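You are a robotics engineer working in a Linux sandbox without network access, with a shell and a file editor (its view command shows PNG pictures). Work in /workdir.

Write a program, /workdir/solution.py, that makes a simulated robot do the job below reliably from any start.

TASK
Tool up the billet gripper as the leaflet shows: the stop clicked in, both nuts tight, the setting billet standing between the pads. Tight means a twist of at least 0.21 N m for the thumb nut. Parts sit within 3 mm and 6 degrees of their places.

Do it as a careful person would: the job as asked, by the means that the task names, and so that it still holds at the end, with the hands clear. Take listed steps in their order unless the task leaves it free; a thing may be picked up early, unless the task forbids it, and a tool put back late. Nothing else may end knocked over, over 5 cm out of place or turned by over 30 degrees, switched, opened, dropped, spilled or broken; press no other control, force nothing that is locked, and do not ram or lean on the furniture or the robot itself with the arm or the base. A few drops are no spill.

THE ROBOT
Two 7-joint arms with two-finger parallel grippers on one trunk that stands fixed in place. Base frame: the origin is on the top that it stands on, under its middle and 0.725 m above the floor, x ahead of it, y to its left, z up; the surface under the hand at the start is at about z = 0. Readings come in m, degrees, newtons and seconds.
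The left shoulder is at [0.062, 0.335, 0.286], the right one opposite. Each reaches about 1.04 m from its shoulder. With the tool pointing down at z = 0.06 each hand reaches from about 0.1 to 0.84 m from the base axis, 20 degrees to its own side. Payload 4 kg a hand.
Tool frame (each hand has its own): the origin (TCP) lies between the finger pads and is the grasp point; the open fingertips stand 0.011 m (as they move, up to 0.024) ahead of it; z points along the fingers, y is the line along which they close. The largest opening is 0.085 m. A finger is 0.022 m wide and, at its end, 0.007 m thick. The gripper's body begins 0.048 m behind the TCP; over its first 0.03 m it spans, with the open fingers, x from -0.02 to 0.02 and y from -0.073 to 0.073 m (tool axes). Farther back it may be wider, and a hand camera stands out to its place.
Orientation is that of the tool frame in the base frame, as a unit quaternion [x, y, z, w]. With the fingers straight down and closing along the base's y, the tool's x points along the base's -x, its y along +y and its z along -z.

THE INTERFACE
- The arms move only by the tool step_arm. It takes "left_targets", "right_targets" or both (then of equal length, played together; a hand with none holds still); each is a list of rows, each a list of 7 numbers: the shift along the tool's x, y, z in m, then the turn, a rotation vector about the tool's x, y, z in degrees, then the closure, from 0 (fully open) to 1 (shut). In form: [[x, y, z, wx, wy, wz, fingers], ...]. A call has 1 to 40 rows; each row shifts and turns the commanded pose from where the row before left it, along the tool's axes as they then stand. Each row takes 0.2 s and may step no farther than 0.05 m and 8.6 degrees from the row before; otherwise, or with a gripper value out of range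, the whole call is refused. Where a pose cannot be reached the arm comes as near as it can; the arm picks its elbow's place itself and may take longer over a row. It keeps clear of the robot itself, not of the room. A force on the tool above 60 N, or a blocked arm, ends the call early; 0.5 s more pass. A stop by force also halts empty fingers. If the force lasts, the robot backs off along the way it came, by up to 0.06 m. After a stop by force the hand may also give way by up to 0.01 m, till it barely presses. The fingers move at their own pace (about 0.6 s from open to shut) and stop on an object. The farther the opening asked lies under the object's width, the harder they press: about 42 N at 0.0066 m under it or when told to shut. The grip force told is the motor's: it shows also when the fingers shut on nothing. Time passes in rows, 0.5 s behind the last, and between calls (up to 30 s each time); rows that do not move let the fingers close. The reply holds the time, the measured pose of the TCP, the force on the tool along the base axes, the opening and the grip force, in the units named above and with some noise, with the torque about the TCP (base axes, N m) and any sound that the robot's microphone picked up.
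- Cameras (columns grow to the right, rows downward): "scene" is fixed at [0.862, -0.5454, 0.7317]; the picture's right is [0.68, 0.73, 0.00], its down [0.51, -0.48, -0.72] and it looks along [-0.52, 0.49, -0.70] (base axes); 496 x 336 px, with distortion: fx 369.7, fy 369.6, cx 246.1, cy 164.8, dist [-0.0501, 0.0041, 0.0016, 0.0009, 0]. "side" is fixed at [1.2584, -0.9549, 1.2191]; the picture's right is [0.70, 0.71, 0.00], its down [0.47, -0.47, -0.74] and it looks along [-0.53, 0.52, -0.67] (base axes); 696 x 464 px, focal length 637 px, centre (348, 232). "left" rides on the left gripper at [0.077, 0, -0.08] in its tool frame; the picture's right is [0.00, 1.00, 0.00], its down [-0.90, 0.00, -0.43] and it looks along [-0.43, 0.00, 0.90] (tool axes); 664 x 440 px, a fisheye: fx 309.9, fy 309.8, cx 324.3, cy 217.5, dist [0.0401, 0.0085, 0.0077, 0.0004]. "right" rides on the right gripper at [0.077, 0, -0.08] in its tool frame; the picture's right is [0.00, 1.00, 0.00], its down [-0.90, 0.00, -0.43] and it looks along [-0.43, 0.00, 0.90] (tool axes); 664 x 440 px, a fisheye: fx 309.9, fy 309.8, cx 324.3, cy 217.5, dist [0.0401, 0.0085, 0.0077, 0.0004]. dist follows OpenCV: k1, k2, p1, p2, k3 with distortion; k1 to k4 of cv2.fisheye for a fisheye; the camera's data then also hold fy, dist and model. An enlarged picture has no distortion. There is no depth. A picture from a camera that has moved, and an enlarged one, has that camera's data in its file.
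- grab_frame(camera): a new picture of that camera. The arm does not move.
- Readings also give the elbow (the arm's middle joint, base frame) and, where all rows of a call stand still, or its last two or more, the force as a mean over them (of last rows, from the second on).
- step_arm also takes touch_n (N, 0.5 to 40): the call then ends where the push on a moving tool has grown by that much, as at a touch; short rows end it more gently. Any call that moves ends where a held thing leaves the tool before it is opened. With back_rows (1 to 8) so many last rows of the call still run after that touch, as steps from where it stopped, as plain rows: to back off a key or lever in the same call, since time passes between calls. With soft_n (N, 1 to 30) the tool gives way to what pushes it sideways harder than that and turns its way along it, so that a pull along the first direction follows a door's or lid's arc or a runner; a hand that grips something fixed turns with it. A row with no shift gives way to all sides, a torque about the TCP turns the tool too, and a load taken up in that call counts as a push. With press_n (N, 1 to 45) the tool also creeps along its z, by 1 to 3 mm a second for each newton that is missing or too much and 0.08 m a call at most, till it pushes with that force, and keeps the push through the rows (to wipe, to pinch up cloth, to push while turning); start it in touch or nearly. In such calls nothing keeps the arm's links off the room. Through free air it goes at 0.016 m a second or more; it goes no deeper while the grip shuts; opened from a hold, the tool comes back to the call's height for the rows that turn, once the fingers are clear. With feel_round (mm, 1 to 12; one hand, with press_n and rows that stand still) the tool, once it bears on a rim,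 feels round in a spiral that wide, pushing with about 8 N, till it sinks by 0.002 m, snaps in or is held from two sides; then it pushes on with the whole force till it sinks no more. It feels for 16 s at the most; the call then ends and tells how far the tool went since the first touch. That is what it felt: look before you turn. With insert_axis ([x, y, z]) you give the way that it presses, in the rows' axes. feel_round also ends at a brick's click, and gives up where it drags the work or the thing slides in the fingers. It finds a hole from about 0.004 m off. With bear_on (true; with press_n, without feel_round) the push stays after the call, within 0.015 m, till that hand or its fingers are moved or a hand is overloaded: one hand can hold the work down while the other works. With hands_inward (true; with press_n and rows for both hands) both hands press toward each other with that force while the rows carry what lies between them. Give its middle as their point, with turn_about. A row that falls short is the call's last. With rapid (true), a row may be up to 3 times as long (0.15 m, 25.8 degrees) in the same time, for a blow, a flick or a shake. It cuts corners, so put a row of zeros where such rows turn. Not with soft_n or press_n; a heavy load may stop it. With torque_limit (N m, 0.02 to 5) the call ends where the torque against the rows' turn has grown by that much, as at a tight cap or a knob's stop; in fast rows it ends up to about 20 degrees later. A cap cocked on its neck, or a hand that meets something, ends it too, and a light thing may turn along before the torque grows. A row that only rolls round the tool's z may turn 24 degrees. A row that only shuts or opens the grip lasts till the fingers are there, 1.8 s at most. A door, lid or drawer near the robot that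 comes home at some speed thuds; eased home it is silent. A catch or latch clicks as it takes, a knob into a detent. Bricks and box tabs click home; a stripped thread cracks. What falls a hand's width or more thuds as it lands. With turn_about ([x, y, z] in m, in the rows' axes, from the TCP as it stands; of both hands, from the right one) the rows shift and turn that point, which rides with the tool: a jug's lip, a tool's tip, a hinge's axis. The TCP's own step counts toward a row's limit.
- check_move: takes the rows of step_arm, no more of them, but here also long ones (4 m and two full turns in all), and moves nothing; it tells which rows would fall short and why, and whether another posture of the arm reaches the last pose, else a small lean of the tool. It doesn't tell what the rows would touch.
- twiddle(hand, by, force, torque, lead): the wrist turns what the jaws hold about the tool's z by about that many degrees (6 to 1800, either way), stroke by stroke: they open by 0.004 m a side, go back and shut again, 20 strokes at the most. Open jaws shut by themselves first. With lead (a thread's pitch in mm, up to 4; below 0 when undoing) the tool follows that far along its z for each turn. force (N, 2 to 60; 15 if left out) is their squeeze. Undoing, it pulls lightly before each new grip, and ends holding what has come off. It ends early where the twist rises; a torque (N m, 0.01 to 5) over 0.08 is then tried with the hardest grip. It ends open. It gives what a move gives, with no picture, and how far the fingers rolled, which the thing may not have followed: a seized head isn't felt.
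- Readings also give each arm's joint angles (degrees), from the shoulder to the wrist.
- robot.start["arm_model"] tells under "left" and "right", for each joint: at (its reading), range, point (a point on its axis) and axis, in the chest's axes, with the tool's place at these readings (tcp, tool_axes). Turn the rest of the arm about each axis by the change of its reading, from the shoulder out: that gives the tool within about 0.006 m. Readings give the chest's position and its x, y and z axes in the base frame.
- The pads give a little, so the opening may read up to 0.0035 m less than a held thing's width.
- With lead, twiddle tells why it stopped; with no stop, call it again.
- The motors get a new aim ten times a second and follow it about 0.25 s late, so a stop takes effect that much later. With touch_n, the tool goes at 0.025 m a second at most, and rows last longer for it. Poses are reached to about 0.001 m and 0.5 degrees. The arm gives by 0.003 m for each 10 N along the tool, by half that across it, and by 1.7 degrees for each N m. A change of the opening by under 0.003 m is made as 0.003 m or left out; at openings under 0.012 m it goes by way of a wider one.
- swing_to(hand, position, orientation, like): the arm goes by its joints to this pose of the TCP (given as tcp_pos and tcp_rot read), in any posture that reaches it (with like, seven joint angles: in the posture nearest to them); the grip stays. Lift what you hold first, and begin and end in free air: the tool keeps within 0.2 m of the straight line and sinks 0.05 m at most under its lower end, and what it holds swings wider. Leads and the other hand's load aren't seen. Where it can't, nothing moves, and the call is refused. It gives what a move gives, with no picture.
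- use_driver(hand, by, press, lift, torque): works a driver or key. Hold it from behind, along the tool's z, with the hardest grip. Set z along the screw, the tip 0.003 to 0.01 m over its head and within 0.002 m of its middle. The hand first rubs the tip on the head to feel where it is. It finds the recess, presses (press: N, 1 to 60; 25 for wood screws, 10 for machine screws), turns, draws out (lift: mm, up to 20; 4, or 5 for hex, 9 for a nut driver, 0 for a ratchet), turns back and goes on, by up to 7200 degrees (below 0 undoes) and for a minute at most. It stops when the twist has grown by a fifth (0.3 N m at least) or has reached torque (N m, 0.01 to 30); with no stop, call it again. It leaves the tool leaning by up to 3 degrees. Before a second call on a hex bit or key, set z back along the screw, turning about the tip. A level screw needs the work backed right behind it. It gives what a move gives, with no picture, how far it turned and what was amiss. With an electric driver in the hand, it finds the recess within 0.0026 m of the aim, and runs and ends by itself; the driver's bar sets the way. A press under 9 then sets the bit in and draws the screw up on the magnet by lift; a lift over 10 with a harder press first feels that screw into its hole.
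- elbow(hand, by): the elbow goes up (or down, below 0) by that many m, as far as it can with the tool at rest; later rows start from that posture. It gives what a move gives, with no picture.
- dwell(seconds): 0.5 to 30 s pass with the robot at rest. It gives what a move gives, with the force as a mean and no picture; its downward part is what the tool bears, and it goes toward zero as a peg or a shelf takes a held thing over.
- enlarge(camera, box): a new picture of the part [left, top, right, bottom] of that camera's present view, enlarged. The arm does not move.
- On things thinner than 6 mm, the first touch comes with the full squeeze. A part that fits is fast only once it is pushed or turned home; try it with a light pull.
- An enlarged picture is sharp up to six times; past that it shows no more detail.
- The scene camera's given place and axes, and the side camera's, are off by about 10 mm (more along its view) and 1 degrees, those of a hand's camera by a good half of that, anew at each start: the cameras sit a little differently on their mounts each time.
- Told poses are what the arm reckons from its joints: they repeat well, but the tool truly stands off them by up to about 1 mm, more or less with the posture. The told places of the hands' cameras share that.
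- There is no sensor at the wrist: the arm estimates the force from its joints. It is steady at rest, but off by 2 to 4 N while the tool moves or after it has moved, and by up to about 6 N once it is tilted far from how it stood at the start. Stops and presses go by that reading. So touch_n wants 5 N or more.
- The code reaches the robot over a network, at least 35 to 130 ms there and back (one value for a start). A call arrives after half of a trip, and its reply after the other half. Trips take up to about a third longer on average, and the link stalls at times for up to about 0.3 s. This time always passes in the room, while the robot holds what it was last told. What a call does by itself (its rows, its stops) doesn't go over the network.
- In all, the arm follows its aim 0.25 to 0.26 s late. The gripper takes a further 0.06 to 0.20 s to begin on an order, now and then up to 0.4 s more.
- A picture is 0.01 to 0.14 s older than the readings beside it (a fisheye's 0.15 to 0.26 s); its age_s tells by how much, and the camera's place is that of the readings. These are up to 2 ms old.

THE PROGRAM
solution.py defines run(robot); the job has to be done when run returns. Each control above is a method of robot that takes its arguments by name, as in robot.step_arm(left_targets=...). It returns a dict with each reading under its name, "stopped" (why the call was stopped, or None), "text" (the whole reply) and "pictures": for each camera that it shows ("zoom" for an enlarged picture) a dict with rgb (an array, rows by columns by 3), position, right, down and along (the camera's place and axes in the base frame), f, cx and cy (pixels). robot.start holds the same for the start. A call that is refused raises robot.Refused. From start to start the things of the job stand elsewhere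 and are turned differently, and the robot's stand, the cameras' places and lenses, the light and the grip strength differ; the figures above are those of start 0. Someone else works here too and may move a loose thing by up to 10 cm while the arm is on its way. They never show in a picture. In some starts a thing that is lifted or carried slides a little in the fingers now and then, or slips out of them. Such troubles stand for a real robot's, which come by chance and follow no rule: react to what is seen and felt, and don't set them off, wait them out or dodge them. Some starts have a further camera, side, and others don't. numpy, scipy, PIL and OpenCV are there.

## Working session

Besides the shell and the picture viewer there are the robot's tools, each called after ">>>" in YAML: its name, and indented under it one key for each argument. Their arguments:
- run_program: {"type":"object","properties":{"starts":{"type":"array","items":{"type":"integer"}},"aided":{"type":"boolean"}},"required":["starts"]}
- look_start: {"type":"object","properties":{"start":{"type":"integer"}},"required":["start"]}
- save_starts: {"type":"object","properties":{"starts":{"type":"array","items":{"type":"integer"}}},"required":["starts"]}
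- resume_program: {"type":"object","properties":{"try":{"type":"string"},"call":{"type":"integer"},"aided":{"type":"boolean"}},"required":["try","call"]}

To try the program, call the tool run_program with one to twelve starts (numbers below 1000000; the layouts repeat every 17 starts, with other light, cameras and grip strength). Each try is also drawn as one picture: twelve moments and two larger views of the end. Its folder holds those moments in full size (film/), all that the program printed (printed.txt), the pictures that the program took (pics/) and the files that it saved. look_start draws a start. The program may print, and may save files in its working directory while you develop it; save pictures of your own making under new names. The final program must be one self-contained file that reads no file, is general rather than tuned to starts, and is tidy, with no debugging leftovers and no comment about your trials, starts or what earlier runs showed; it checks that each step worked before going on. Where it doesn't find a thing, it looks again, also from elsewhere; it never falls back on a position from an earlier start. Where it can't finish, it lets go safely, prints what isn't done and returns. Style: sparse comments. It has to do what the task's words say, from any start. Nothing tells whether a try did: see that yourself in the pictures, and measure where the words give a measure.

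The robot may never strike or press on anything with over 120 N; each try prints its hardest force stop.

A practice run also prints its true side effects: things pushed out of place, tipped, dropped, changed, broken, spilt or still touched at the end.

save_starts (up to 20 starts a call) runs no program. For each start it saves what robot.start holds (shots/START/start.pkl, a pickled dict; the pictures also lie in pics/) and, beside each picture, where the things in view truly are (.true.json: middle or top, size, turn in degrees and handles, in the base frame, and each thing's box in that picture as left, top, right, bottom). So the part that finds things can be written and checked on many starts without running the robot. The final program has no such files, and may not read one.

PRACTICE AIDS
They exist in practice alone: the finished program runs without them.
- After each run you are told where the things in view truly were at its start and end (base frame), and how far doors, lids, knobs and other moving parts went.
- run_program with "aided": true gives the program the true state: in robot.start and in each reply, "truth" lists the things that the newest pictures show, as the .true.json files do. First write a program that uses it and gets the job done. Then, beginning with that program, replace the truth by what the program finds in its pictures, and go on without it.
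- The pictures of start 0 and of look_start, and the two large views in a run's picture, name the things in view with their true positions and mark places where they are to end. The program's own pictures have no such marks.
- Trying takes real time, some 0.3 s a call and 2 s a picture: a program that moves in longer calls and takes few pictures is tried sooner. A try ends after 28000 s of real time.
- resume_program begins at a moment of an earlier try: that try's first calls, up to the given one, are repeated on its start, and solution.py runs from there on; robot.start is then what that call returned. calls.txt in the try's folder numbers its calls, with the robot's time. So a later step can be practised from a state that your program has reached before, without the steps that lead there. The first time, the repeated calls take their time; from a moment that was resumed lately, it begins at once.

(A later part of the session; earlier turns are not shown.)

```bash
cd /workdir && wc -l src/*.py dev/*.py && cat dev/build.py dev/dbg.py dev/strict.py
```

```text
   155 src/a_geom.py
   165 src/b_parts.py
   350 src/c_vision.py
   217 src/d_arm.py
   164 src/e_grips.py
   405 src/f_job.py
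    26 dev/base.py
    10 dev/build.py
    19 dev/cam0.py
    58 dev/dbg.py
     7 dev/ed.py
    85 dev/exp.py
    90 dev/geo.py
    35 dev/kin.py
     9 dev/mont.py
    14 dev/nutturn.py
    41 dev/refit.py
  1514 dev/sol.py
     1 dev/strict.py
    57 dev/tplan.py
    27 dev/tsurvey.py
    24 dev/vw.py
  3473 total
import glob,sys,re
final='final' in sys.argv
src=''.join(open(f).read() for f in sorted(glob.glob('/workdir/src/[a-z]_*.py')))
if final:
    src=''.join(l for l in src.splitlines(True) if not l.rstrip().endswith('#dbg'))
else:
    src+=open('/workdir/dev/dbg.py').read()
    for f in sys.argv[1:]:
        if f.endswith('.py'): src+='\n'+open(f).read()
open('/workdir/dev/sol.py' if 'lib' in sys.argv else '/workdir/solution.py','w').write(src)

import time, pickle
np.set_printoptions(precision=2, suppress=True, linewidth=220)
LOG = {'file': 'log.txt', 'clock': 0}
def log(*a):
    a = [round(float(x), 3) if isinstance(x, (float, np.floating)) else x for x in a]
    if LOG['file'] is None: print(*a, flush=True)
    elif LOG['file']:
        with open(LOG['file'], 'a') as f: print('[%.0f c%d v%d]' % (LOG['clock'], LOG['calls'], LOG['views']), *a, file=f)
def draw(view, items):
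    im = view.picture['rgb'].copy()
    for shape, T in items:
        P = apply(T, shape.points[shape.edges_seen(apply(inv(T), view.eye))])
        for u in view.project(P[view.sees(P)]): cv2.circle(im, (int(u[0]*16), int(u[1]*16)), 8, (255, 0, 0), -1, cv2.LINE_AA, 4)
    return im
def yawof(T): return float(np.degrees(np.arctan2(T[1, 0], T[0, 0])))
def fmt(T): return 'None' if T is None else '%s yaw %.1f tilt %.1f' % ((T[:3, 3]/MM).round(1), yawof(T), np.degrees(np.arccos(np.clip(T[2, 2], -1, 1))))
def fo(v): return (v/spread(1, 1)).round(2)
LOG.update(calls=0, views=0)
def log_reply(arm, rep):
    LOG['clock'] = rep['clock']
    extra = [l for l in rep['text'].split('\n') if not l.startswith(('clock', 'left_', 'right_', 'chest', 'right joints', 'left joints'))]
    s = arm.side
    if LOG['file']:
        with open('moves.txt', 'a') as f:
            print(LOG['calls'], rep['clock'], LOG.get('last'), s[0], fmt(arm.T), 'F', rep[s+'_wrist_force'], 'Mz', rep[s+'_ft_torque'][2], 'w', rep[s+'_gripper_width'], rep[s+'_gripper_force'], arm.joints.round(), extra, file=f)
    if extra and LOG['calls'] and not all('changed by as much' in l for l in extra): log('   reply', LOG.get('last'), extra)
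def state_of(job):
    b = job.bench
    return dict(T=[t.T for t in [b.body, b.leaflet, b.tray] + b.parts], mounted=[p.mounted for p in b.parts], low=b.low, high=b.high, wall=b.wall,
                mount=job.lens.mount, tint=job.lens.tint, seats=[(s.part and b.parts.index(s.part), s.done) for s in job.seats],
                load=job.load and b.parts.index(job.load), held=job.held, grip=job.grip and dict(vars(job.grip)))
def set_state(job, d):
    b = job.bench
    for t, T in zip([b.body, b.leaflet, b.tray] + b.parts, d['T']): t.T = T
    for p, m in zip(b.parts, d['mounted']): p.mounted = m
    b.low, b.high, b.wall, job.lens.mount, job.lens.tint = d['low'], d['high'], d['wall'], d['mount'], d['tint']
    for s, (i, done) in zip(job.seats, d['seats']): s.part, s.done = None if i is None else b.parts[i], done
    job.load, job.held, job.grip = None if d['load'] is None else b.parts[d['load']], d['held'], d['grip'] and Grip(**d['grip'])
def log_view(job, picture):
    LOG['views'] += 1
    with open('views.pkl', 'ab') as f:
        pickle.dump(dict(n=LOG['views'], call=LOG['calls'], clock=LOG['clock'], picture={k: v for k, v in picture.items() if k != 'rgb'}, T=job.arm.T, joints=job.arm.joints, idle=job.idle.joints, width=job.arm.width, state=state_of(job)), f)
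def log_state(job, seat):
    log('=== STEP', seat.kind.name, 'call', LOG['calls'], 'view', LOG['views'])
    with open('states.pkl', 'ab') as f: pickle.dump((LOG['calls'], state_of(job)), f)
def restore(job):
    if 'state' in LOG: set_state(job, pickle.loads(LOG['state']))
class watched:
    def __init__(self, robot): self._r = robot
    def __getattr__(self, name):
        v = getattr(self._r, name)
        if name in ('start', 'Refused'): return v
        def call(**k):
            LOG['calls'] += 1
            LOG['last'] = name + ''.join(' %s=%s' % (a, b) for a, b in k.items() if isinstance(b, (int, float)))
            return v(**k)
        return call
LOG['strict']=True
```

```bash
cd /workdir && cat src/a_geom.py src/b_parts.py
```

```text
"""Tools up the billet gripper: end stop, fingers, thumb nuts, jaw pads and setting billet."""
from contextlib import suppress
from dataclasses import dataclass, field, replace
from functools import cached_property, lru_cache
from itertools import chain, islice, product

import cv2
import numpy as np
from scipy.spatial import ConvexHull
from scipy.spatial.transform import Rotation

MM = 0.001
DEG = np.pi / 180
UP = np.array([0.0, 0.0, 1.0])
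norm = np.linalg.norm


# ---------------------------------------------------------------- poses

def pose(position=(0, 0, 0), rotation=np.eye(3)):
    T = np.eye(4)
    T[:3, :3], T[:3, 3] = rotation, position
    return T


def turn(axis, degrees):
    i, j = {'x': (1, 2), 'y': (2, 0), 'z': (0, 1)}[axis]
    T = np.eye(4)
    T[i, i] = T[j, j] = np.cos(degrees * DEG)
    T[j, i] = np.sin(degrees * DEG)
    T[i, j] = -T[j, i]
    return T


def inv(T):
    return pose(-T[:3, :3].T @ T[:3, 3], T[:3, :3].T)


def apply(T, points):
    return points @ T[:3, :3].T + T[:3, 3]


def shifted(T, shift):
    return pose(T[:3, 3] + shift, T[:3, :3])


def nudged(T, step):
    return pose(T[:3, 3] + step[:3], Rotation.from_rotvec(step[3:]).as_matrix() @ T[:3, :3])


def offset(A, B):
    """The shift and the turn, in base axes, that lead from pose A to pose B."""
    return np.r_[B[:3, 3] - A[:3, 3], Rotation.from_matrix(B[:3, :3] @ A[:3, :3].T).as_rotvec()]


def apart(A, B):
    step = offset(A, B)
    return norm(step[:3]), norm(step[3:]) / DEG


def within(A, B, millimetres, degrees):
    distance, angle = apart(A, B)
    return distance < millimetres * MM and angle < degrees


def spread(millimetres, degrees):
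    return np.r_[np.ones(3) * millimetres * MM, np.ones(3) * degrees * DEG]


def unit(v):
    return v / np.maximum(norm(v, axis=-1, keepdims=True), 1e-12)


# ---------------------------------------------------------------- shapes

def box(x0, x1, y0, y1, z0, z1):
    return np.array(list(product((x0, x1), (y0, y1), (z0, z1)))) * MM


def lathe(profile, x=0, y=0, sides=32):
    angles = np.arange(sides) * 2 * np.pi / sides
    return np.array([(x + r * np.cos(a), y + r * np.sin(a), z) for r, z in profile for a in angles]) * MM


def rounded_bar(core, profile):
    angles = np.radians([(90 * k + 45, 90 * k + a) for k in range(4) for a in np.linspace(0, 90, 5)])
    return np.array([(core * np.sign(np.cos(c)) + r * np.cos(a), core * np.sign(np.sin(c)) + r * np.sin(a), z)
                     for r, z in profile for c, a in angles]) * MM


class Shape:
    """A union of convex solids, with sample points along its edges and round its holes."""

    def __init__(self, solids, holes=(), spacing=1.5 * MM):
        self.solids = solids
        self.corners = np.vstack(solids)
        self.radius = norm(self.corners, axis=1).max()
        hulls = [ConvexHull(solid) for solid in solids]
        planes = [np.unique(hull.equations.round(7), axis=0) for hull in hulls]
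        self.planes = np.vstack(planes)
        self.first = np.cumsum([0] + [len(p) for p in planes[:-1]])
        edges = [(*hull.points[np.delete(hull.simplices[f], k)], hull.equations[f, :3], hull.equations[g, :3])
                 for hull in hulls for (f, k), g in np.ndenumerate(hull.neighbors)
                 if f < g and hull.equations[f, :3] @ hull.equations[g, :3] < 0.9999]
        samples = self._sample(edges, spacing)
        samples = samples[~self._seams(samples)]
        rims = [(a, b, UP, -UP) for rim in holes for a, b in zip(rim, np.roll(rim, 1, axis=0))]
        if rims:
            samples = np.concatenate([samples, self._sample(rims, spacing)])
        self.points, self.tangents, self.left, self.right = samples.transpose(1, 0, 2)
        self.sharp = (self.left * self.right).sum(1) < 0.85
        probes = np.vstack([self.corners, self.points])
        self.probes = probes[np.unique((probes / max(3 * MM, spacing)).round(), axis=0, return_index=True)[1]]

    @staticmethod
    def _sample(edges, spacing):
        samples = []
        for a, b, left, right in edges:
            n = max(1, round(norm(b - a) / spacing))
            samples += [(a + (b - a) * (i + 0.5) / n, unit(b - a), left, right) for i in range(n)]
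        return np.array(samples)

    def _seams(self, samples):
        points, tangents, left, right = samples.transpose(1, 0, 2)
        across = np.cross(tangents, left)
        filled = sum(self.distance(points + 0.05 * MM * (np.cos(a) * left + np.sin(a) * across)) < 0
                     for a in np.radians(np.arange(15, 360, 30)))
        return np.where((left * right).sum(1) < 0.85, filled % 6 == 0, filled > 6)

    def distance(self, points):
        heights = points @ self.planes[:, :3].T + self.planes[:, 3]
        return np.maximum.reduceat(heights, self.first, axis=1).min(1)

    def gap(self, T, other, other_T):
        relative = inv(other_T) @ T
        rough = other.distance(relative[None, :3, 3])[0] - self.radius
        if rough > 0.05:
            return rough
        gap = other.distance(apply(relative, self.probes)).min()
        return gap if gap > 0.05 else min(gap, self.distance(apply(inv(relative), other.probes)).min())

    def hides(self, eye, points, grown=-0.02 * MM):
        at_eye = self.planes[:, :3] @ eye + self.planes[:, 3] - grown
        rate = (points - eye) @ self.planes[:, :3].T
        rate[np.abs(rate) < 1e-12] = 1e-12
        crossing = -at_eye / rate
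        enters = np.maximum.reduceat(np.where(rate < 0, crossing, 0), self.first, axis=1)
        leaves = np.minimum.reduceat(np.where(rate > 0, crossing, 1), self.first, axis=1)
        return (enters < leaves).any(1)

    def edges_seen(self, eye):
        sight = eye - self.points
        left, right = (sight * self.left).sum(1) > 0, (sight * self.right).sum(1) > 0
        index = np.flatnonzero(np.where(self.sharp, left | right, left != right))
        return index[~self.hides(eye, self.points[index])]


# ---------------------------------------------------------------- the things of the job (mm)

@dataclass(eq=False)
class Kind:
    name: str
    colour: str
    shape: Shape
    bulk: Shape
    middle: float = 0.0           # height at which its colour is looked for
    period: float = 360           # turn about its own axis after which it looks the same; 0 if round
    reversible: bool = False      # looks the same upside down
    downs: tuple = ()             # (side it can rest on, regrips from there to upright), upright first
    holds: tuple = ()             # (middle, closing axis, width, depth of the fingertips, fit to mount with)

    @property
    def centre(self):
        return (self.bulk.corners.min(0) + self.bulk.corners.max(0)) / 2

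    @property
    def height(self):
        return self.shape.corners[:, 2].max()

    def rest(self, index):
        R = Rotation.align_vectors([-UP], [self.downs[index][0]])[0].as_matrix()
        corners = self.shape.corners @ R.T
        low, high = corners.min(0), corners.max(0)
        return pose(-np.r_[(low + high)[:2] / 2, low[2]], R)

    def regrips(self, T):
        return min(self.downs, key=lambda down: T[2, :3] @ unit(np.array(down[0])))[1]

    def twins(self):
        spins = [turn('z', a) for a in range(0, 360, self.period or 15)]
        flip = pose(UP * self.height) @ turn('x', 180)
        return spins + [S @ flip for S in spins if self.reversible]


@dataclass(eq=False)
class Thing:
    kind: Kind
    T: np.ndarray = None
    mounted: bool = False
    failed: list = field(default_factory=list)    # tool poses at which it could not be gripped

    @property
    def centre(self):
        return apply(self.T, self.kind.centre)


SIDES = (1, -1)
X, Y, Z = (1, 0, 0), (0, 1, 0), (0, 0, 1)
UPRIGHT = ((0, 0, -1), 0)

BODY = Kind(
    'gripper body', 'grey',
    Shape([box(-105, 105, -30, 30, 11.2, 55.05), lathe([(55, 0), (55, 10.4)], sides=48)]
          + [box(26.25 * s, 101.85 * s, -19.8, 19.8, 54, 64.9) for s in SIDES]
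          + [lathe([(4, 60), (4, 90.1), (3, 91.1)], 85 * s, sides=16) for s in SIDES]
          + [lathe([(2.85, 60), (2.85, 73.2), (1.85, 74.2)], 58 * s, sides=16) for s in SIDES],
          [lathe([(8.45, 55.05)])]),
    Shape([box(-105, 105, -30, 30, 11, 55), lathe([(56, 0), (56, 15)], sides=12)]
          + [box(26 * s, 102 * s, -20, 20, 54, 65) for s in SIDES]
          + [box(81 * s, 89 * s, -4, 4, 60, 91) for s in SIDES]
          + [box(64 * s, 77 * s, -43, 43, 22, 38) for s in SIDES]),
    middle=0.05, period=180)
LEAFLET = Kind(
    'leaflet', 'grey',
    Shape([np.vstack([box(-210, 210, -96.5, -95, 0, 0.1), box(-210, 210, 44, 45.5, 264, 264.1)])], spacing=6 * MM),
    Shape([np.vstack([box(-211, 211, -98, 97, 0, 1), box(-211, 211, 42, 48, 264, 266)])], spacing=10 * MM))
FINGER = Kind(
    'gripper finger', 'blue',
    Shape([box(-37.6, 37.6, -19, 19, 0, 11.7), box(17.6, 25.5, -19, 19, 0, 51.6)]
          + [box(17.6, 37.6, 11.5 * s, 19 * s, 0, 51.6) for s in SIDES]
          + [box(33.6, 37.6, 6.7 * s, 19 * s, 0, 51.6) for s in SIDES],
          [lathe([(r, z)], x) for x, r in ((-22.65, 4.5), (4.4, 3.35)) for z in (0, 11.7)]),
    Shape([box(-37.5, 37.5, -19, 19, 0, 12), box(17.5, 37.5, -19, 19, 0, 52)]),
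    middle=0.012, downs=(UPRIGHT, (X, 1), (Y, 1), ((0, -1, 0), 1), ((-40, 0, 55), 2)),
    holds=(((25, 0, 36), Y, 38, 14, True), ((8, 0, 10), Y, 38, 6, False), ((-10, 0, 10), Y, 38, 6, False),
           *(((27.5, y, 38), X, 20, 12, False) for y in (0, 10, -10))))
PAD = Kind(
    'jaw pad', 'yellow',
    Shape([box(-7.75, -0.7, -22, 22, 0, 53.5), box(-7.75, 11.5, -6.1, 6.1, 0, 53.5), box(4.2, 11.5, -11.1, 11.1, 0, 53.5)]
          + [box(-11.5, -0.7, 17.75 * s, 22 * s, 0, 53.5) for s in SIDES]),
    Shape([box(-11.5, -0.7, -22, 22, 0, 54), box(-7.75, 11.5, -11, 11, 0, 54)]),
    middle=0.025, reversible=True, downs=(UPRIGHT, ((-1, 0, 0), 1), (X, 1), ((10.9, 12.2, 0), 2)),
    holds=(((-5, 0, 42), Y, 44, 10, True), ((-5, 0, 27), Y, 44, 6, False), ((0, 0, 27), Z, 54, 8, False),
           *(((1.9, y, 40), X, 19.3, 12, False) for y in (0, 4, -4))))
BILLET = Kind(
    'setting billet', 'grey',
    Shape([rounded_bar(11.1, [(3.15, 0), (5.45, 2.3), (5.45, 77.7), (3.15, 80)])]),
    Shape([box(-16.5, 16.5, -16.5, 16.5, 0, 80)]),
    middle=0.03, period=90, reversible=True, downs=(UPRIGHT, (X, 1)),
    holds=(((0, 0, 70), Y, 33, 9, True), ((0, 0, 48), Y, 33, 10, False)))
STOP = Kind(
    'end stop', 'grey',
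    Shape([lathe([(12.1, 12), (12.1, 29), (11.1, 30)]), lathe([(7.3, 0), (7.3, 20)])]),
    Shape([lathe([(12.3, 12), (12.3, 30)], sides=12), lathe([(8, 0), (8, 20)], sides=8)]),
    middle=0.022, period=0, downs=(UPRIGHT, (X, 1), (Z, 2)),
    holds=(((0, 0, 22), Y, 24, 7, True),))
NUT = Kind(
    'thumb nut', 'grey',
    Shape([lathe([(14.65, 5.1), (14.65, 17)]), lathe([(9.15, 0), (9.15, 10)])], [lathe([(4.2, z)]) for z in (0, 17)]),
    Shape([lathe([(14.9, 5), (14.9, 17)], sides=12), lathe([(9.5, 0), (9.5, 10)], sides=8)]),
    middle=0.016, period=0, downs=(UPRIGHT, (X, 1), (Z, 2)),
    holds=(((0, 0, 11), Y, 29, 7.5, True),))
TRAY = Kind('scrap tray', 'red', None, Shape([box(-115, 115, -115, 115, 0, 32)], spacing=10 * MM))
STAND = Kind('robot stand', 'grey', None, Shape(
    [lathe([(54, 0), (54, 80)], sides=12), box(-110, 68, -33, 33, 75, 110),
     np.vstack([box(-25, 20, -20, 20, 100, 101), box(-265, -220, -20, 20, 1000, 1001)])]
    + [lathe([(52, 0), (52, 340)], 60, 330 * s, sides=12) for s in SIDES], spacing=15 * MM))


@dataclass(eq=False)
class Seat:
    """Where a part belongs on the body, how far above that it meets its guide, and the parts that guide it."""
    kind: Kind
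    place: np.ndarray
    entry: float
    guides: tuple = ()
    proud: float = 0.0    # how far above its place it stands until it is pressed or screwed home
    part: Thing = None
    done: bool = False

    def target(self, body):
        T = body.T @ self.place
        shifts = [offset(T, guide.part.T @ inv(guide.place) @ self.place) for guide in self.guides]
        return nudged(T, np.mean(shifts, axis=0)) if shifts else T

    def vacate(self):
        part, self.part, self.done = self.part, None, False
        part.mounted = False
        return part


def leaflet_order():
    def place(side, x, z, yaw=0):
        return turn('z', side) @ pose((x * MM, 0, z * MM)) @ turn('z', yaw)

    fingers = [Seat(FINGER, place(side, 62.5, 65, 180), 26 * MM) for side in (0, 180)]
    nuts = [Seat(NUT, place(side, 85, 77), 14 * MM, proud=8.5 * MM) for side in (0, 180)]
    pads = [Seat(PAD, place(side, 25.15, 77), 40 * MM, (finger,)) for side, finger in zip((0, 180), fingers)]
    return [Seat(STOP, place(0, 0, 43), 12 * MM, proud=2 * MM), *fingers, *nuts, *pads,
            Seat(BILLET, place(0, 0, 73), 58 * MM, tuple(pads))]


def fingertip(width):
    """How far the fingertips stand ahead of the TCP at this opening."""
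    return np.sqrt(0.0575 ** 2 - (width / 2 - 0.0055) ** 2) - 0.033


@lru_cache(maxsize=None)
def jaws_shape(millimetres):
    h, t = millimetres / 2, fingertip(millimetres * MM) / MM
    solids = [box(-20, 20, -42, 42, -98, -48)]
    for s in SIDES:
        links = [(h, t - 38), (h + 14, t - 38), (h + 32, t - 45), (66 + h / 4, -68), (66 + h / 4, -95), (8, -80)]
        solids += [box(-11, 11, s * h, s * (h + 7), t - 38, t), box(-8, 8, s * h, s * (h + 13), t - 40, t - 6),
                   np.array([(19.5 * x, s * y, z) for x in SIDES for y, z in links]) * MM]
    return Shape(solids, spacing=5 * MM)


WRIST = Shape([lathe([(41, -98), (41, -310)], sides=8), box(58, 102, -19, 19, -122, -66),
               box(30, 86, -47, 47, -176, -138)], spacing=10 * MM)
```

```bash
cd /workdir && cat src/c_vision.py
```

```text
# ---------------------------------------------------------------- seeing

def ramp(value, low, high):
    return np.clip((value - low) / (high - low), 0, 1)


def chroma(rgb):
    level = np.log(cv2.GaussianBlur(rgb.astype(np.float32), (0, 0), 0.8) + 15)
    return level[..., [0, 2]] - level[..., [1]]


def bench_tint(pictures):
    values = np.vstack([chroma(p['rgb'])[::4, ::4].reshape(-1, 2) for p in pictures])
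    return np.median(values[(values.sum(1) < -0.17) & (np.abs(values).max(1) < 0.35)], axis=0)


def lookup(image, uv):
    uv = uv.astype(np.float32)
    return cv2.remap(image, uv[..., 0], uv[..., 1], cv2.INTER_LINEAR, borderMode=cv2.BORDER_REPLICATE)


@dataclass
class Lens:
    """What is learnt about the hand camera: how it sits off its told place, and its colour cast."""
    mount: np.ndarray
    tint: np.ndarray = None


class View:
    def __init__(self, picture, lens, tool, width):
        self.picture, self.lens = picture, lens
        axes = np.array([picture['right'], picture['down'], picture['along']]).T
        self.told = pose(picture['position'], Rotation.from_matrix(axes).as_matrix())
        self.jaws = (jaws_shape(round(width / MM)), tool)
        self.size = np.array(picture['rgb'].shape[1::-1])
        tones = cv2.GaussianBlur(np.sqrt(picture['rgb'].astype(np.float32) + 10), (0, 0), 0.8)
        self.tones = 3 * tones - 2 * tones.mean(2, keepdims=True)
        self._colours = None

    @property
    def T(self):
        return self.told @ self.lens.mount

    @property
    def eye(self):
        return self.T[:3, 3]

    def colour(self, name):
        if self._colours is None:
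            r, b = np.moveaxis(chroma(self.picture['rgb']) - self.lens.tint, 2, 0)
            maps = {'blue': ramp(b - r, 0.2, 0.4), 'yellow': ramp(-b, 0.12, 0.28) * ramp(r - b, 0.2, 0.3),
                    'red': ramp(r + b, 0.5, 0.7) * ramp(r, 0.4, 0.5)}
            rest = np.clip(1 - sum(maps.values()), 0, 1)
            maps['grey'] = rest * ramp(r + b, 0.08, 0.2)
            maps['bench'] = rest - maps['grey']
            self._colours = {key: value.astype(np.float32) for key, value in maps.items()}
        return self._colours[name]

    def project(self, points, told=False):
        p = self.picture
        local = apply(inv(self.told if told else self.T), points)
        if p.get('model') == 'fisheye':
            angle = np.arctan2(norm(local[..., :2], axis=-1, keepdims=True), local[..., 2:])
            flat = unit(local[..., :2]) * angle * np.polyval([*p['dist'][::-1], 1], angle ** 2)
        else:
            flat = local[..., :2] / np.maximum(local[..., 2:], 1e-4)
        return flat * [p['f'], p.get('fy', p['f'])] + [p['cx'], p['cy']]

    def scale(self, point):
        return self.picture['f'] / norm(point - self.eye)

    def hidden(self, points, blockers, grown):
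        flat, covered = points.reshape(-1, 3), np.zeros(points.size // 3, bool)
        rays = unit(flat - self.eye)
        for shape, T in blockers:
            near = norm(np.cross(rays, T[:3, 3] - self.eye), axis=1) < shape.radius + 2 * abs(grown)
            if near.any():
                covered[near] |= shape.hides(apply(inv(T), self.eye), apply(inv(T), flat[near]), grown)
        return covered.reshape(points.shape[:-1])

    def sees(self, points, blockers=(), grown=0.0):
        uv = self.project(points)
        inside = ((uv > 4) & (uv < self.size - 5)).all(-1) & (unit(points - self.eye) @ self.T[:3, 2] > 0.5)
        return inside & ~self.hidden(points, [self.jaws], 1.5 * MM) & ~self.hidden(points, blockers, grown)

    def evidence(self, colour, points, things):
        """+1 where a colour shows that no known thing explains, -1 where it is missing, 0 where unknown."""
        value = (2 * lookup(self.colour(colour), self.project(points)) - 1) * self.sees(points)
        ground = self.eye + (points - self.eye) * self.eye[2] / (self.eye[2] - points[..., 2:])
        for thing in things:
            covered = self.hidden(ground, [(thing.kind.bulk, thing.T)], MM)
            value[covered] = np.clip(value[covered], -0.2, 0 if thing.kind.colour == colour or thing.kind is LEAFLET else 1)
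        return value

    def edges_near(self, uv, normals, reach):
        """Offset and strength (0 to 1) of the likeliest picture edge along each normal."""
        steps = np.arange(-int(reach) - 4, int(reach) + 5)
        line = uv[:, None] + steps[:, None] * normals[:, None]
        along = normals[:, None, ::-1] * [1, -1]
        profile = sum(lookup(self.tones, line + k * along) for k in range(-2, 3)) / 5
        slope = norm(profile[:, 2:] - profile[:, :-2], axis=2)
        before, here, after = slope[:, :-2], slope[:, 1:-1], slope[:, 2:]
        strength = np.maximum(here - 0.25, 0) / (here + 0.25) * ((here > before) & (here >= after))
        best = np.arange(len(uv)), (strength * np.exp(-(steps[2:-2] / reach) ** 2)).argmax(1)
        fraction = (before - after)[best] / (2 * (before - 2 * here + after)[best] - 1e-9)
        return steps[2:-2][best[1]] + np.clip(fraction, -0.5, 0.5), np.minimum(2.5 * strength[best], 1)


def edge_errors(shape, T, view, reach, blockers):
    """Visible edge points, the directions across them, how far the picture's edges lie off, and weights."""
    index = shape.edges_seen(apply(inv(T), view.eye))
    index = index[::1 + len(index) // 700]
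    index = index[view.sees(apply(T, shape.points[index]), blockers, -0.3 * MM)]
    points, tangents = apply(T, shape.points[index]), shape.tangents[index] @ T[:3, :3].T
    across = np.cross(tangents, unit(points - view.eye))
    keep = norm(across, axis=1) > 0.3
    if keep.sum() < 12:
        return None
    points, tangents, across = points[keep], tangents[keep], unit(across[keep])
    uv = view.project(points)
    normals = unit(view.project(points + 1e-4 * tangents) - uv)[:, ::-1] * [1, -1]
    gain = ((view.project(points + 1e-4 * across) - uv) * normals).sum(1) / 1e-4
    found, strength = view.edges_near(uv, normals, max(1.5, reach * np.abs(gain).mean()))
    return points, across, found / gain, strength


def track(shape, T, views, reaches, doubt, frame=None, blockers=(), lens_doubt=None):
    """Fits a shape's edges to the pictures. doubt is how far T may be off, in the axes of frame.

    With lens_doubt the camera's mount is fitted too. Returns the pose and the share of edges found.
    """
    frame = pose(T[:3, 3]) if frame is None else frame
    lens, start = views[0].lens, inv(frame) @ T
    mount, state, score = lens.mount, np.zeros(12), 0.0
    prior = np.diag(np.r_[doubt, spread(1e-4, 1e-4) if lens_doubt is None else lens_doubt] ** -2.0)
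    for reach in np.array(reaches) * MM:
        rows = []
        for view in views:
            found = edge_errors(shape, T, view, reach, blockers)
            if found is not None:
                points, across, error, strength = found
                blocks = [s * np.c_[across @ F[:3, :3], np.cross(points - F[:3, 3], across) @ F[:3, :3]]
                          for s, F in ((1, frame), (-1, view.T))]
                grain = max(0.45 / view.scale(points.mean(0)), 0.1 * MM)
                rows.append(np.c_[blocks[0], blocks[1], error, strength, np.full(len(error), grain)])
        if not rows:
            return T, 0.0
        rows = np.vstack(rows)
        J, (error, strength, grain) = rows[:, :12], rows[:, 12:].T
        width, step = np.maximum(grain, reach / 3), np.zeros(12)
        for _ in range(5):
            weight = 0.3 * strength / (width ** 2 + (error - J @ step) ** 2)
            step = np.linalg.solve(J.T * weight @ J + prior, J.T @ (weight * error) - prior @ state)
        state += step
        T = frame @ nudged(np.eye(4), state[:6]) @ start
        if lens_doubt is not None:
            lens.mount = mount @ nudged(np.eye(4), state[6:])
        score = float(np.mean(strength * (np.abs(error - J @ step) < 1.5 * grain + 0.15 * MM)))
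    return T, score


def best_fit(fits):
    return max(fits, key=lambda fit: fit[1])


def plane_grid(centre, half, cell, height):
    steps = np.arange(-round(half / cell), round(half / cell) + 1) * cell
    x, y = np.meshgrid(centre[0] + steps, centre[1] + steps)
    return np.stack([x, y, np.full(x.shape, height)], axis=2)


def peaks(values, count, gap):
    values, found = values.astype(np.float32), []
    for _ in range(count):
        row, column = np.unravel_index(values.argmax(), values.shape)
        found.append((values[row, column], row, column))
        cv2.circle(values, (int(column), int(row)), gap, -1e9, -1)
    return found


def match_rectangles(values, grid, rectangles, yaws, count):
    """The places and turns at which weighted rectangles (x0, x1, y0, y1, weight) fit a map best."""
    cell = grid[0, 1, 0] - grid[0, 0, 0]
    half = int(1.3 * np.abs(np.array(rectangles)[:, :4]).max() / cell)
    scores = []
    for yaw in yaws:
        x, y, _ = np.moveaxis(apply(turn('z', -yaw), plane_grid((0, 0), half * cell, cell, 0)), 2, 0)
        template = np.zeros(x.shape, np.float32)
        for x0, x1, y0, y1, weight in rectangles:
            template[(x > x0) & (x < x1) & (y > y0) & (y < y1)] = weight
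        scores.append(cv2.filter2D(values.astype(np.float32), -1, template, borderType=cv2.BORDER_CONSTANT))
    scores = np.array(scores)
    return [pose(grid[r, c] * [1, 1, 0]) @ turn('z', yaws[scores[:, r, c].argmax()])
            for _, r, c in peaks(scores.max(0), count, 8)]


def match_outline(kind, rest, views, near, radius, things):
    """Resting poses near a place whose outlines cover most of the kind's colour, best first."""
    cell, half = 1.5 * MM, 0.06
    height = near[2] + apply(rest, kind.bulk.corners)[:, 2].mean()
    grid = plane_grid(near, radius + half, cell, height)
    maps = [view.evidence(kind.colour, grid, things).astype(np.float32) for view in views]
    n, found = round(half / cell), []
    for yaw in range(0, max(1, kind.period) if abs(rest[2, 2]) > 0.99 else 360, 10):
        T, total = pose(near) @ turn('z', yaw) @ rest, 0
        for view, values in zip(views, maps):
            template = np.zeros((2 * n + 1, 2 * n + 1), np.float32)
            for solid in kind.shape.solids:
                rays = apply(T, solid) - view.eye
                flat = (view.eye + rays * (height - view.eye[2]) / rays[:, 2:] - near)[:, :2] / cell + n
                cv2.fillConvexPoly(template, cv2.convexHull((16 * flat).astype(np.int32)), 1.0, shift=4)
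            total = total + cv2.matchTemplate(values, template, cv2.TM_CCORR)
        value, row, column = peaks(total, 1, 1)[0]
        found.append((value, shifted(T, (grid[row + n, column + n] - near) * [1, 1, 0])))
    best = [f for i, f in enumerate(found) if f[0] >= max(found[i - 1][0], found[(i + 1) % len(found)][0])]
    return [T for _, T in sorted(best, key=lambda f: -f[0])[:3]]


def coloured_share(thing, views, blockers=()):
    """The share of a thing's visible inside that has its colour, or None if it is out of sight."""
    solid = thing.kind.bulk.solids[0]
    points = apply(thing.T, np.vstack([solid.mean(0) + k * (solid - solid.mean(0)) for k in (0.3, 0.55, 0.8)]))
    values = [value for v in views
              for value in lookup(v.colour(thing.kind.colour), v.project(points)[None])[0][v.sees(points, blockers, 2 * MM)]]
    return np.mean(values) if len(values) > 0.6 * len(points) else None


ON_BENCH = np.array([20 * MM, 20 * MM, 0.3 * MM, 0.02 * DEG, 0.02 * DEG, 20 * DEG])


class Bench:
    """Where everything stands, as far as the pictures tell."""

    def __init__(self):
        self.body, self.leaflet, self.tray = Thing(BODY), Thing(LEAFLET), Thing(TRAY)
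        self.stand = Thing(STAND, np.eye(4))
        self.parts = [Thing(kind) for kind in (FINGER, FINGER, PAD, PAD, BILLET, STOP, NUT, NUT)]
        self.low, self.high = np.array([-0.1, -0.6]), np.array([1.1, 0.6])
        self.wall = None

    def things(self, *without):
        every = [self.stand, self.body, self.leaflet, self.tray] + self.parts
        return [t for t in every if t.T is not None and t not in without]

    def solids(self, *without):
        return [(t.kind.bulk, t.T) for t in self.things(*without)]

    def screens(self, *without):
        return [(t.kind.shape if t in self.parts or t is self.body else t.kind.bulk, t.T) for t in self.things(*without)]

    @staticmethod
    def grid(height):
        return plane_grid((0.5, 0), 0.62, 5 * MM, height)

    def on_top(self, points, margin=0.0):
        return ((points[..., :2] >= self.low + margin) & (points[..., :2] <= self.high - margin)).all(-1)

    def colour_maps(self, views, colour, height, things=()):
        grid = self.grid(height)
        return grid, np.array([view.evidence(colour, grid, things) for view in views])

    def find_body(self, views):
        """Finds the body and, with it, how the camera sits on its mount."""
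        grid, maps = self.colour_maps(views, 'grey', BODY.middle)
        mean = maps.sum(0) / np.maximum(np.abs(maps).sum(0), 2)
        guesses = match_rectangles(mean, grid, [(-0.135, 0.135, -0.065, 0.065, -0.6), (-0.105, 0.105, -0.033, 0.033, 1)],
                                   np.arange(0, 180, 4), 3)
        lens, best = views[0].lens, (0.0, None, np.eye(4))
        for guess, along in product(guesses, (0, 10, -10, 20, -20)):
            lens.mount = pose(UP * along * MM)
            T, score = track(BODY.shape, guess, views, (9, 7, 5, 4, 3, 2, 1.5), ON_BENCH, lens_doubt=spread(8, 0.7))
            log('body', along, T[:3, 3] / MM, score)  #dbg
            best = max(best, (score, T, lens.mount), key=lambda b: b[0])
            if score > 0.65:
                break
        lens.mount = best[2]
        self.body.T = best[1] if best[0] > 0.45 else None
        return self.body.T is not None

    def find_surroundings(self, views):
        grid, maps = self.colour_maps(views, 'bench', 0)
        bare = cv2.morphologyEx((maps.max(0) > 0.5).astype(np.uint8), cv2.MORPH_OPEN, np.ones((3, 3), np.uint8))
        labels = cv2.connectedComponents(bare)[1]
        top = grid[labels == np.bincount(labels[bare > 0]).argmax()][:, :2]
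        self.low, self.high = np.percentile(top, [0.2, 99.8], axis=0)
        on_top = self.on_top(grid)
        covered = np.where(maps.max(0) > 0.5, -1, maps.min(0) < -0.5) * on_top
        guesses = match_rectangles(covered, grid, [(-0.25, 0.25, -0.14, -0.03, -1), (-0.21, 0.21, -0.097, 0.05, 1)],
                                   np.arange(0, 360, 3), 4)
        fits = [track(LEAFLET.shape, T @ pose((x, 0, 0)), views, (16, 12, 8, 5, 3), ON_BENCH * [1, 1, 2, 10, 10, 1])
                for T in guesses for x in (-0.03, 0, 0.03)]
        T, score = best_fit(fits)
        log('leaflet', T[:3, 3] / MM, [round(f[1], 2) for f in fits], self.low, self.high)  #dbg
        if score > 0.3:
            self.leaflet.T = T
            axis = np.abs(T[:2, 1]).argmax()
            self.wall = (axis, self.high[axis])
        grid, maps = self.colour_maps(views, 'red', 0.02)
        red = (maps.sum(0) > 0.9) & on_top
        if red.sum() > 300:
            self.tray.T = match_rectangles(np.sign(maps.sum(0)) * on_top, grid, [(-0.095, 0.095, -0.095, 0.095, 1)], [0], 1)[0]

    def identify(self, part, views, near, radius, rests):
        """The best fitting resting pose of a part near a place, and its score."""
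        kind, blockers = part.kind, self.screens(part)
        spot = (near + UP * kind.middle)[None]
        views = sorted((v for v in views if v.sees(spot, blockers)[0]), key=lambda v: -v.scale(near))[:4]

        def fit(guess):
            T, score = track(kind.shape, guess, views, (4, 3, 2, 1.2, 0.7), ON_BENCH, blockers=blockers)
            return T, score * ramp(coloured_share(Thing(kind, T), views, blockers) or 0, 0.1, 0.5)

        if not views:
            return None, 0.0
        guesses = [T for i in rests for T in match_outline(kind, kind.rest(i), views, near, radius, self.things(part))]
        T, score = best_fit(map(fit, guesses))
        if kind.period and score > 0.3:
            return best_fit(fit(nudged(T, np.r_[0, 0, 0, UP * yaw * DEG])) for yaw in (0, 8, -8, 18, -18))
        return T, score

    def spots(self, kind, views):
        """Places on the bench where the kind's colour shows and no known thing stands."""
        grid, maps = self.colour_maps(views, kind.colour, kind.middle, self.things())
        mean = cv2.GaussianBlur(maps.sum(0) / (np.abs(maps).sum(0) + 0.5), (0, 0), 1.2)
        standing_out = (mean - cv2.GaussianBlur(mean, (0, 0), 8)) * (mean > 0) * self.on_top(grid, 0.025)
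        standing_out[norm(grid - self.body.centre, axis=2) > 0.58] = 0
        return [grid[r, c] * [1, 1, 0] for value, r, c in peaks(standing_out, 10, 8) if value > 0.5]

    def missing(self):
        return [part for part in self.parts if part.T is None]

    def forget_moved(self, views):
        for part in self.parts:
            if part.T is not None and not part.mounted:
                share = coloured_share(part, [v for v in views if norm(v.eye - part.centre) < 0.35], self.solids(part))
                if share is not None and share < 0.2:
                    log('gone', part.kind.name, fmt(part.T), share)  #dbg
                    part.T = None

    def find_parts(self, views, fallen=False):
        for kind in dict.fromkeys(p.kind for p in self.missing()):
            missing = [p for p in self.missing() if p.kind is kind]
            rests = range(len(kind.downs) if fallen else 1)
            fits = [self.identify(missing[0], views, spot, 0.03, rests) for spot in self.spots(kind, views)]
            log(kind.name, [(T[:2, 3].round(3).tolist(), round(float(s), 2)) for T, s in fits if s > 0.3])  #dbg
            for T, score in sorted(fits, key=lambda fit: -fit[1]):
                if missing and score > 0.5 and all(norm(t.centre - Thing(kind, T).centre) > 0.025 for t in self.things()):
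                    missing.pop().T = T
```

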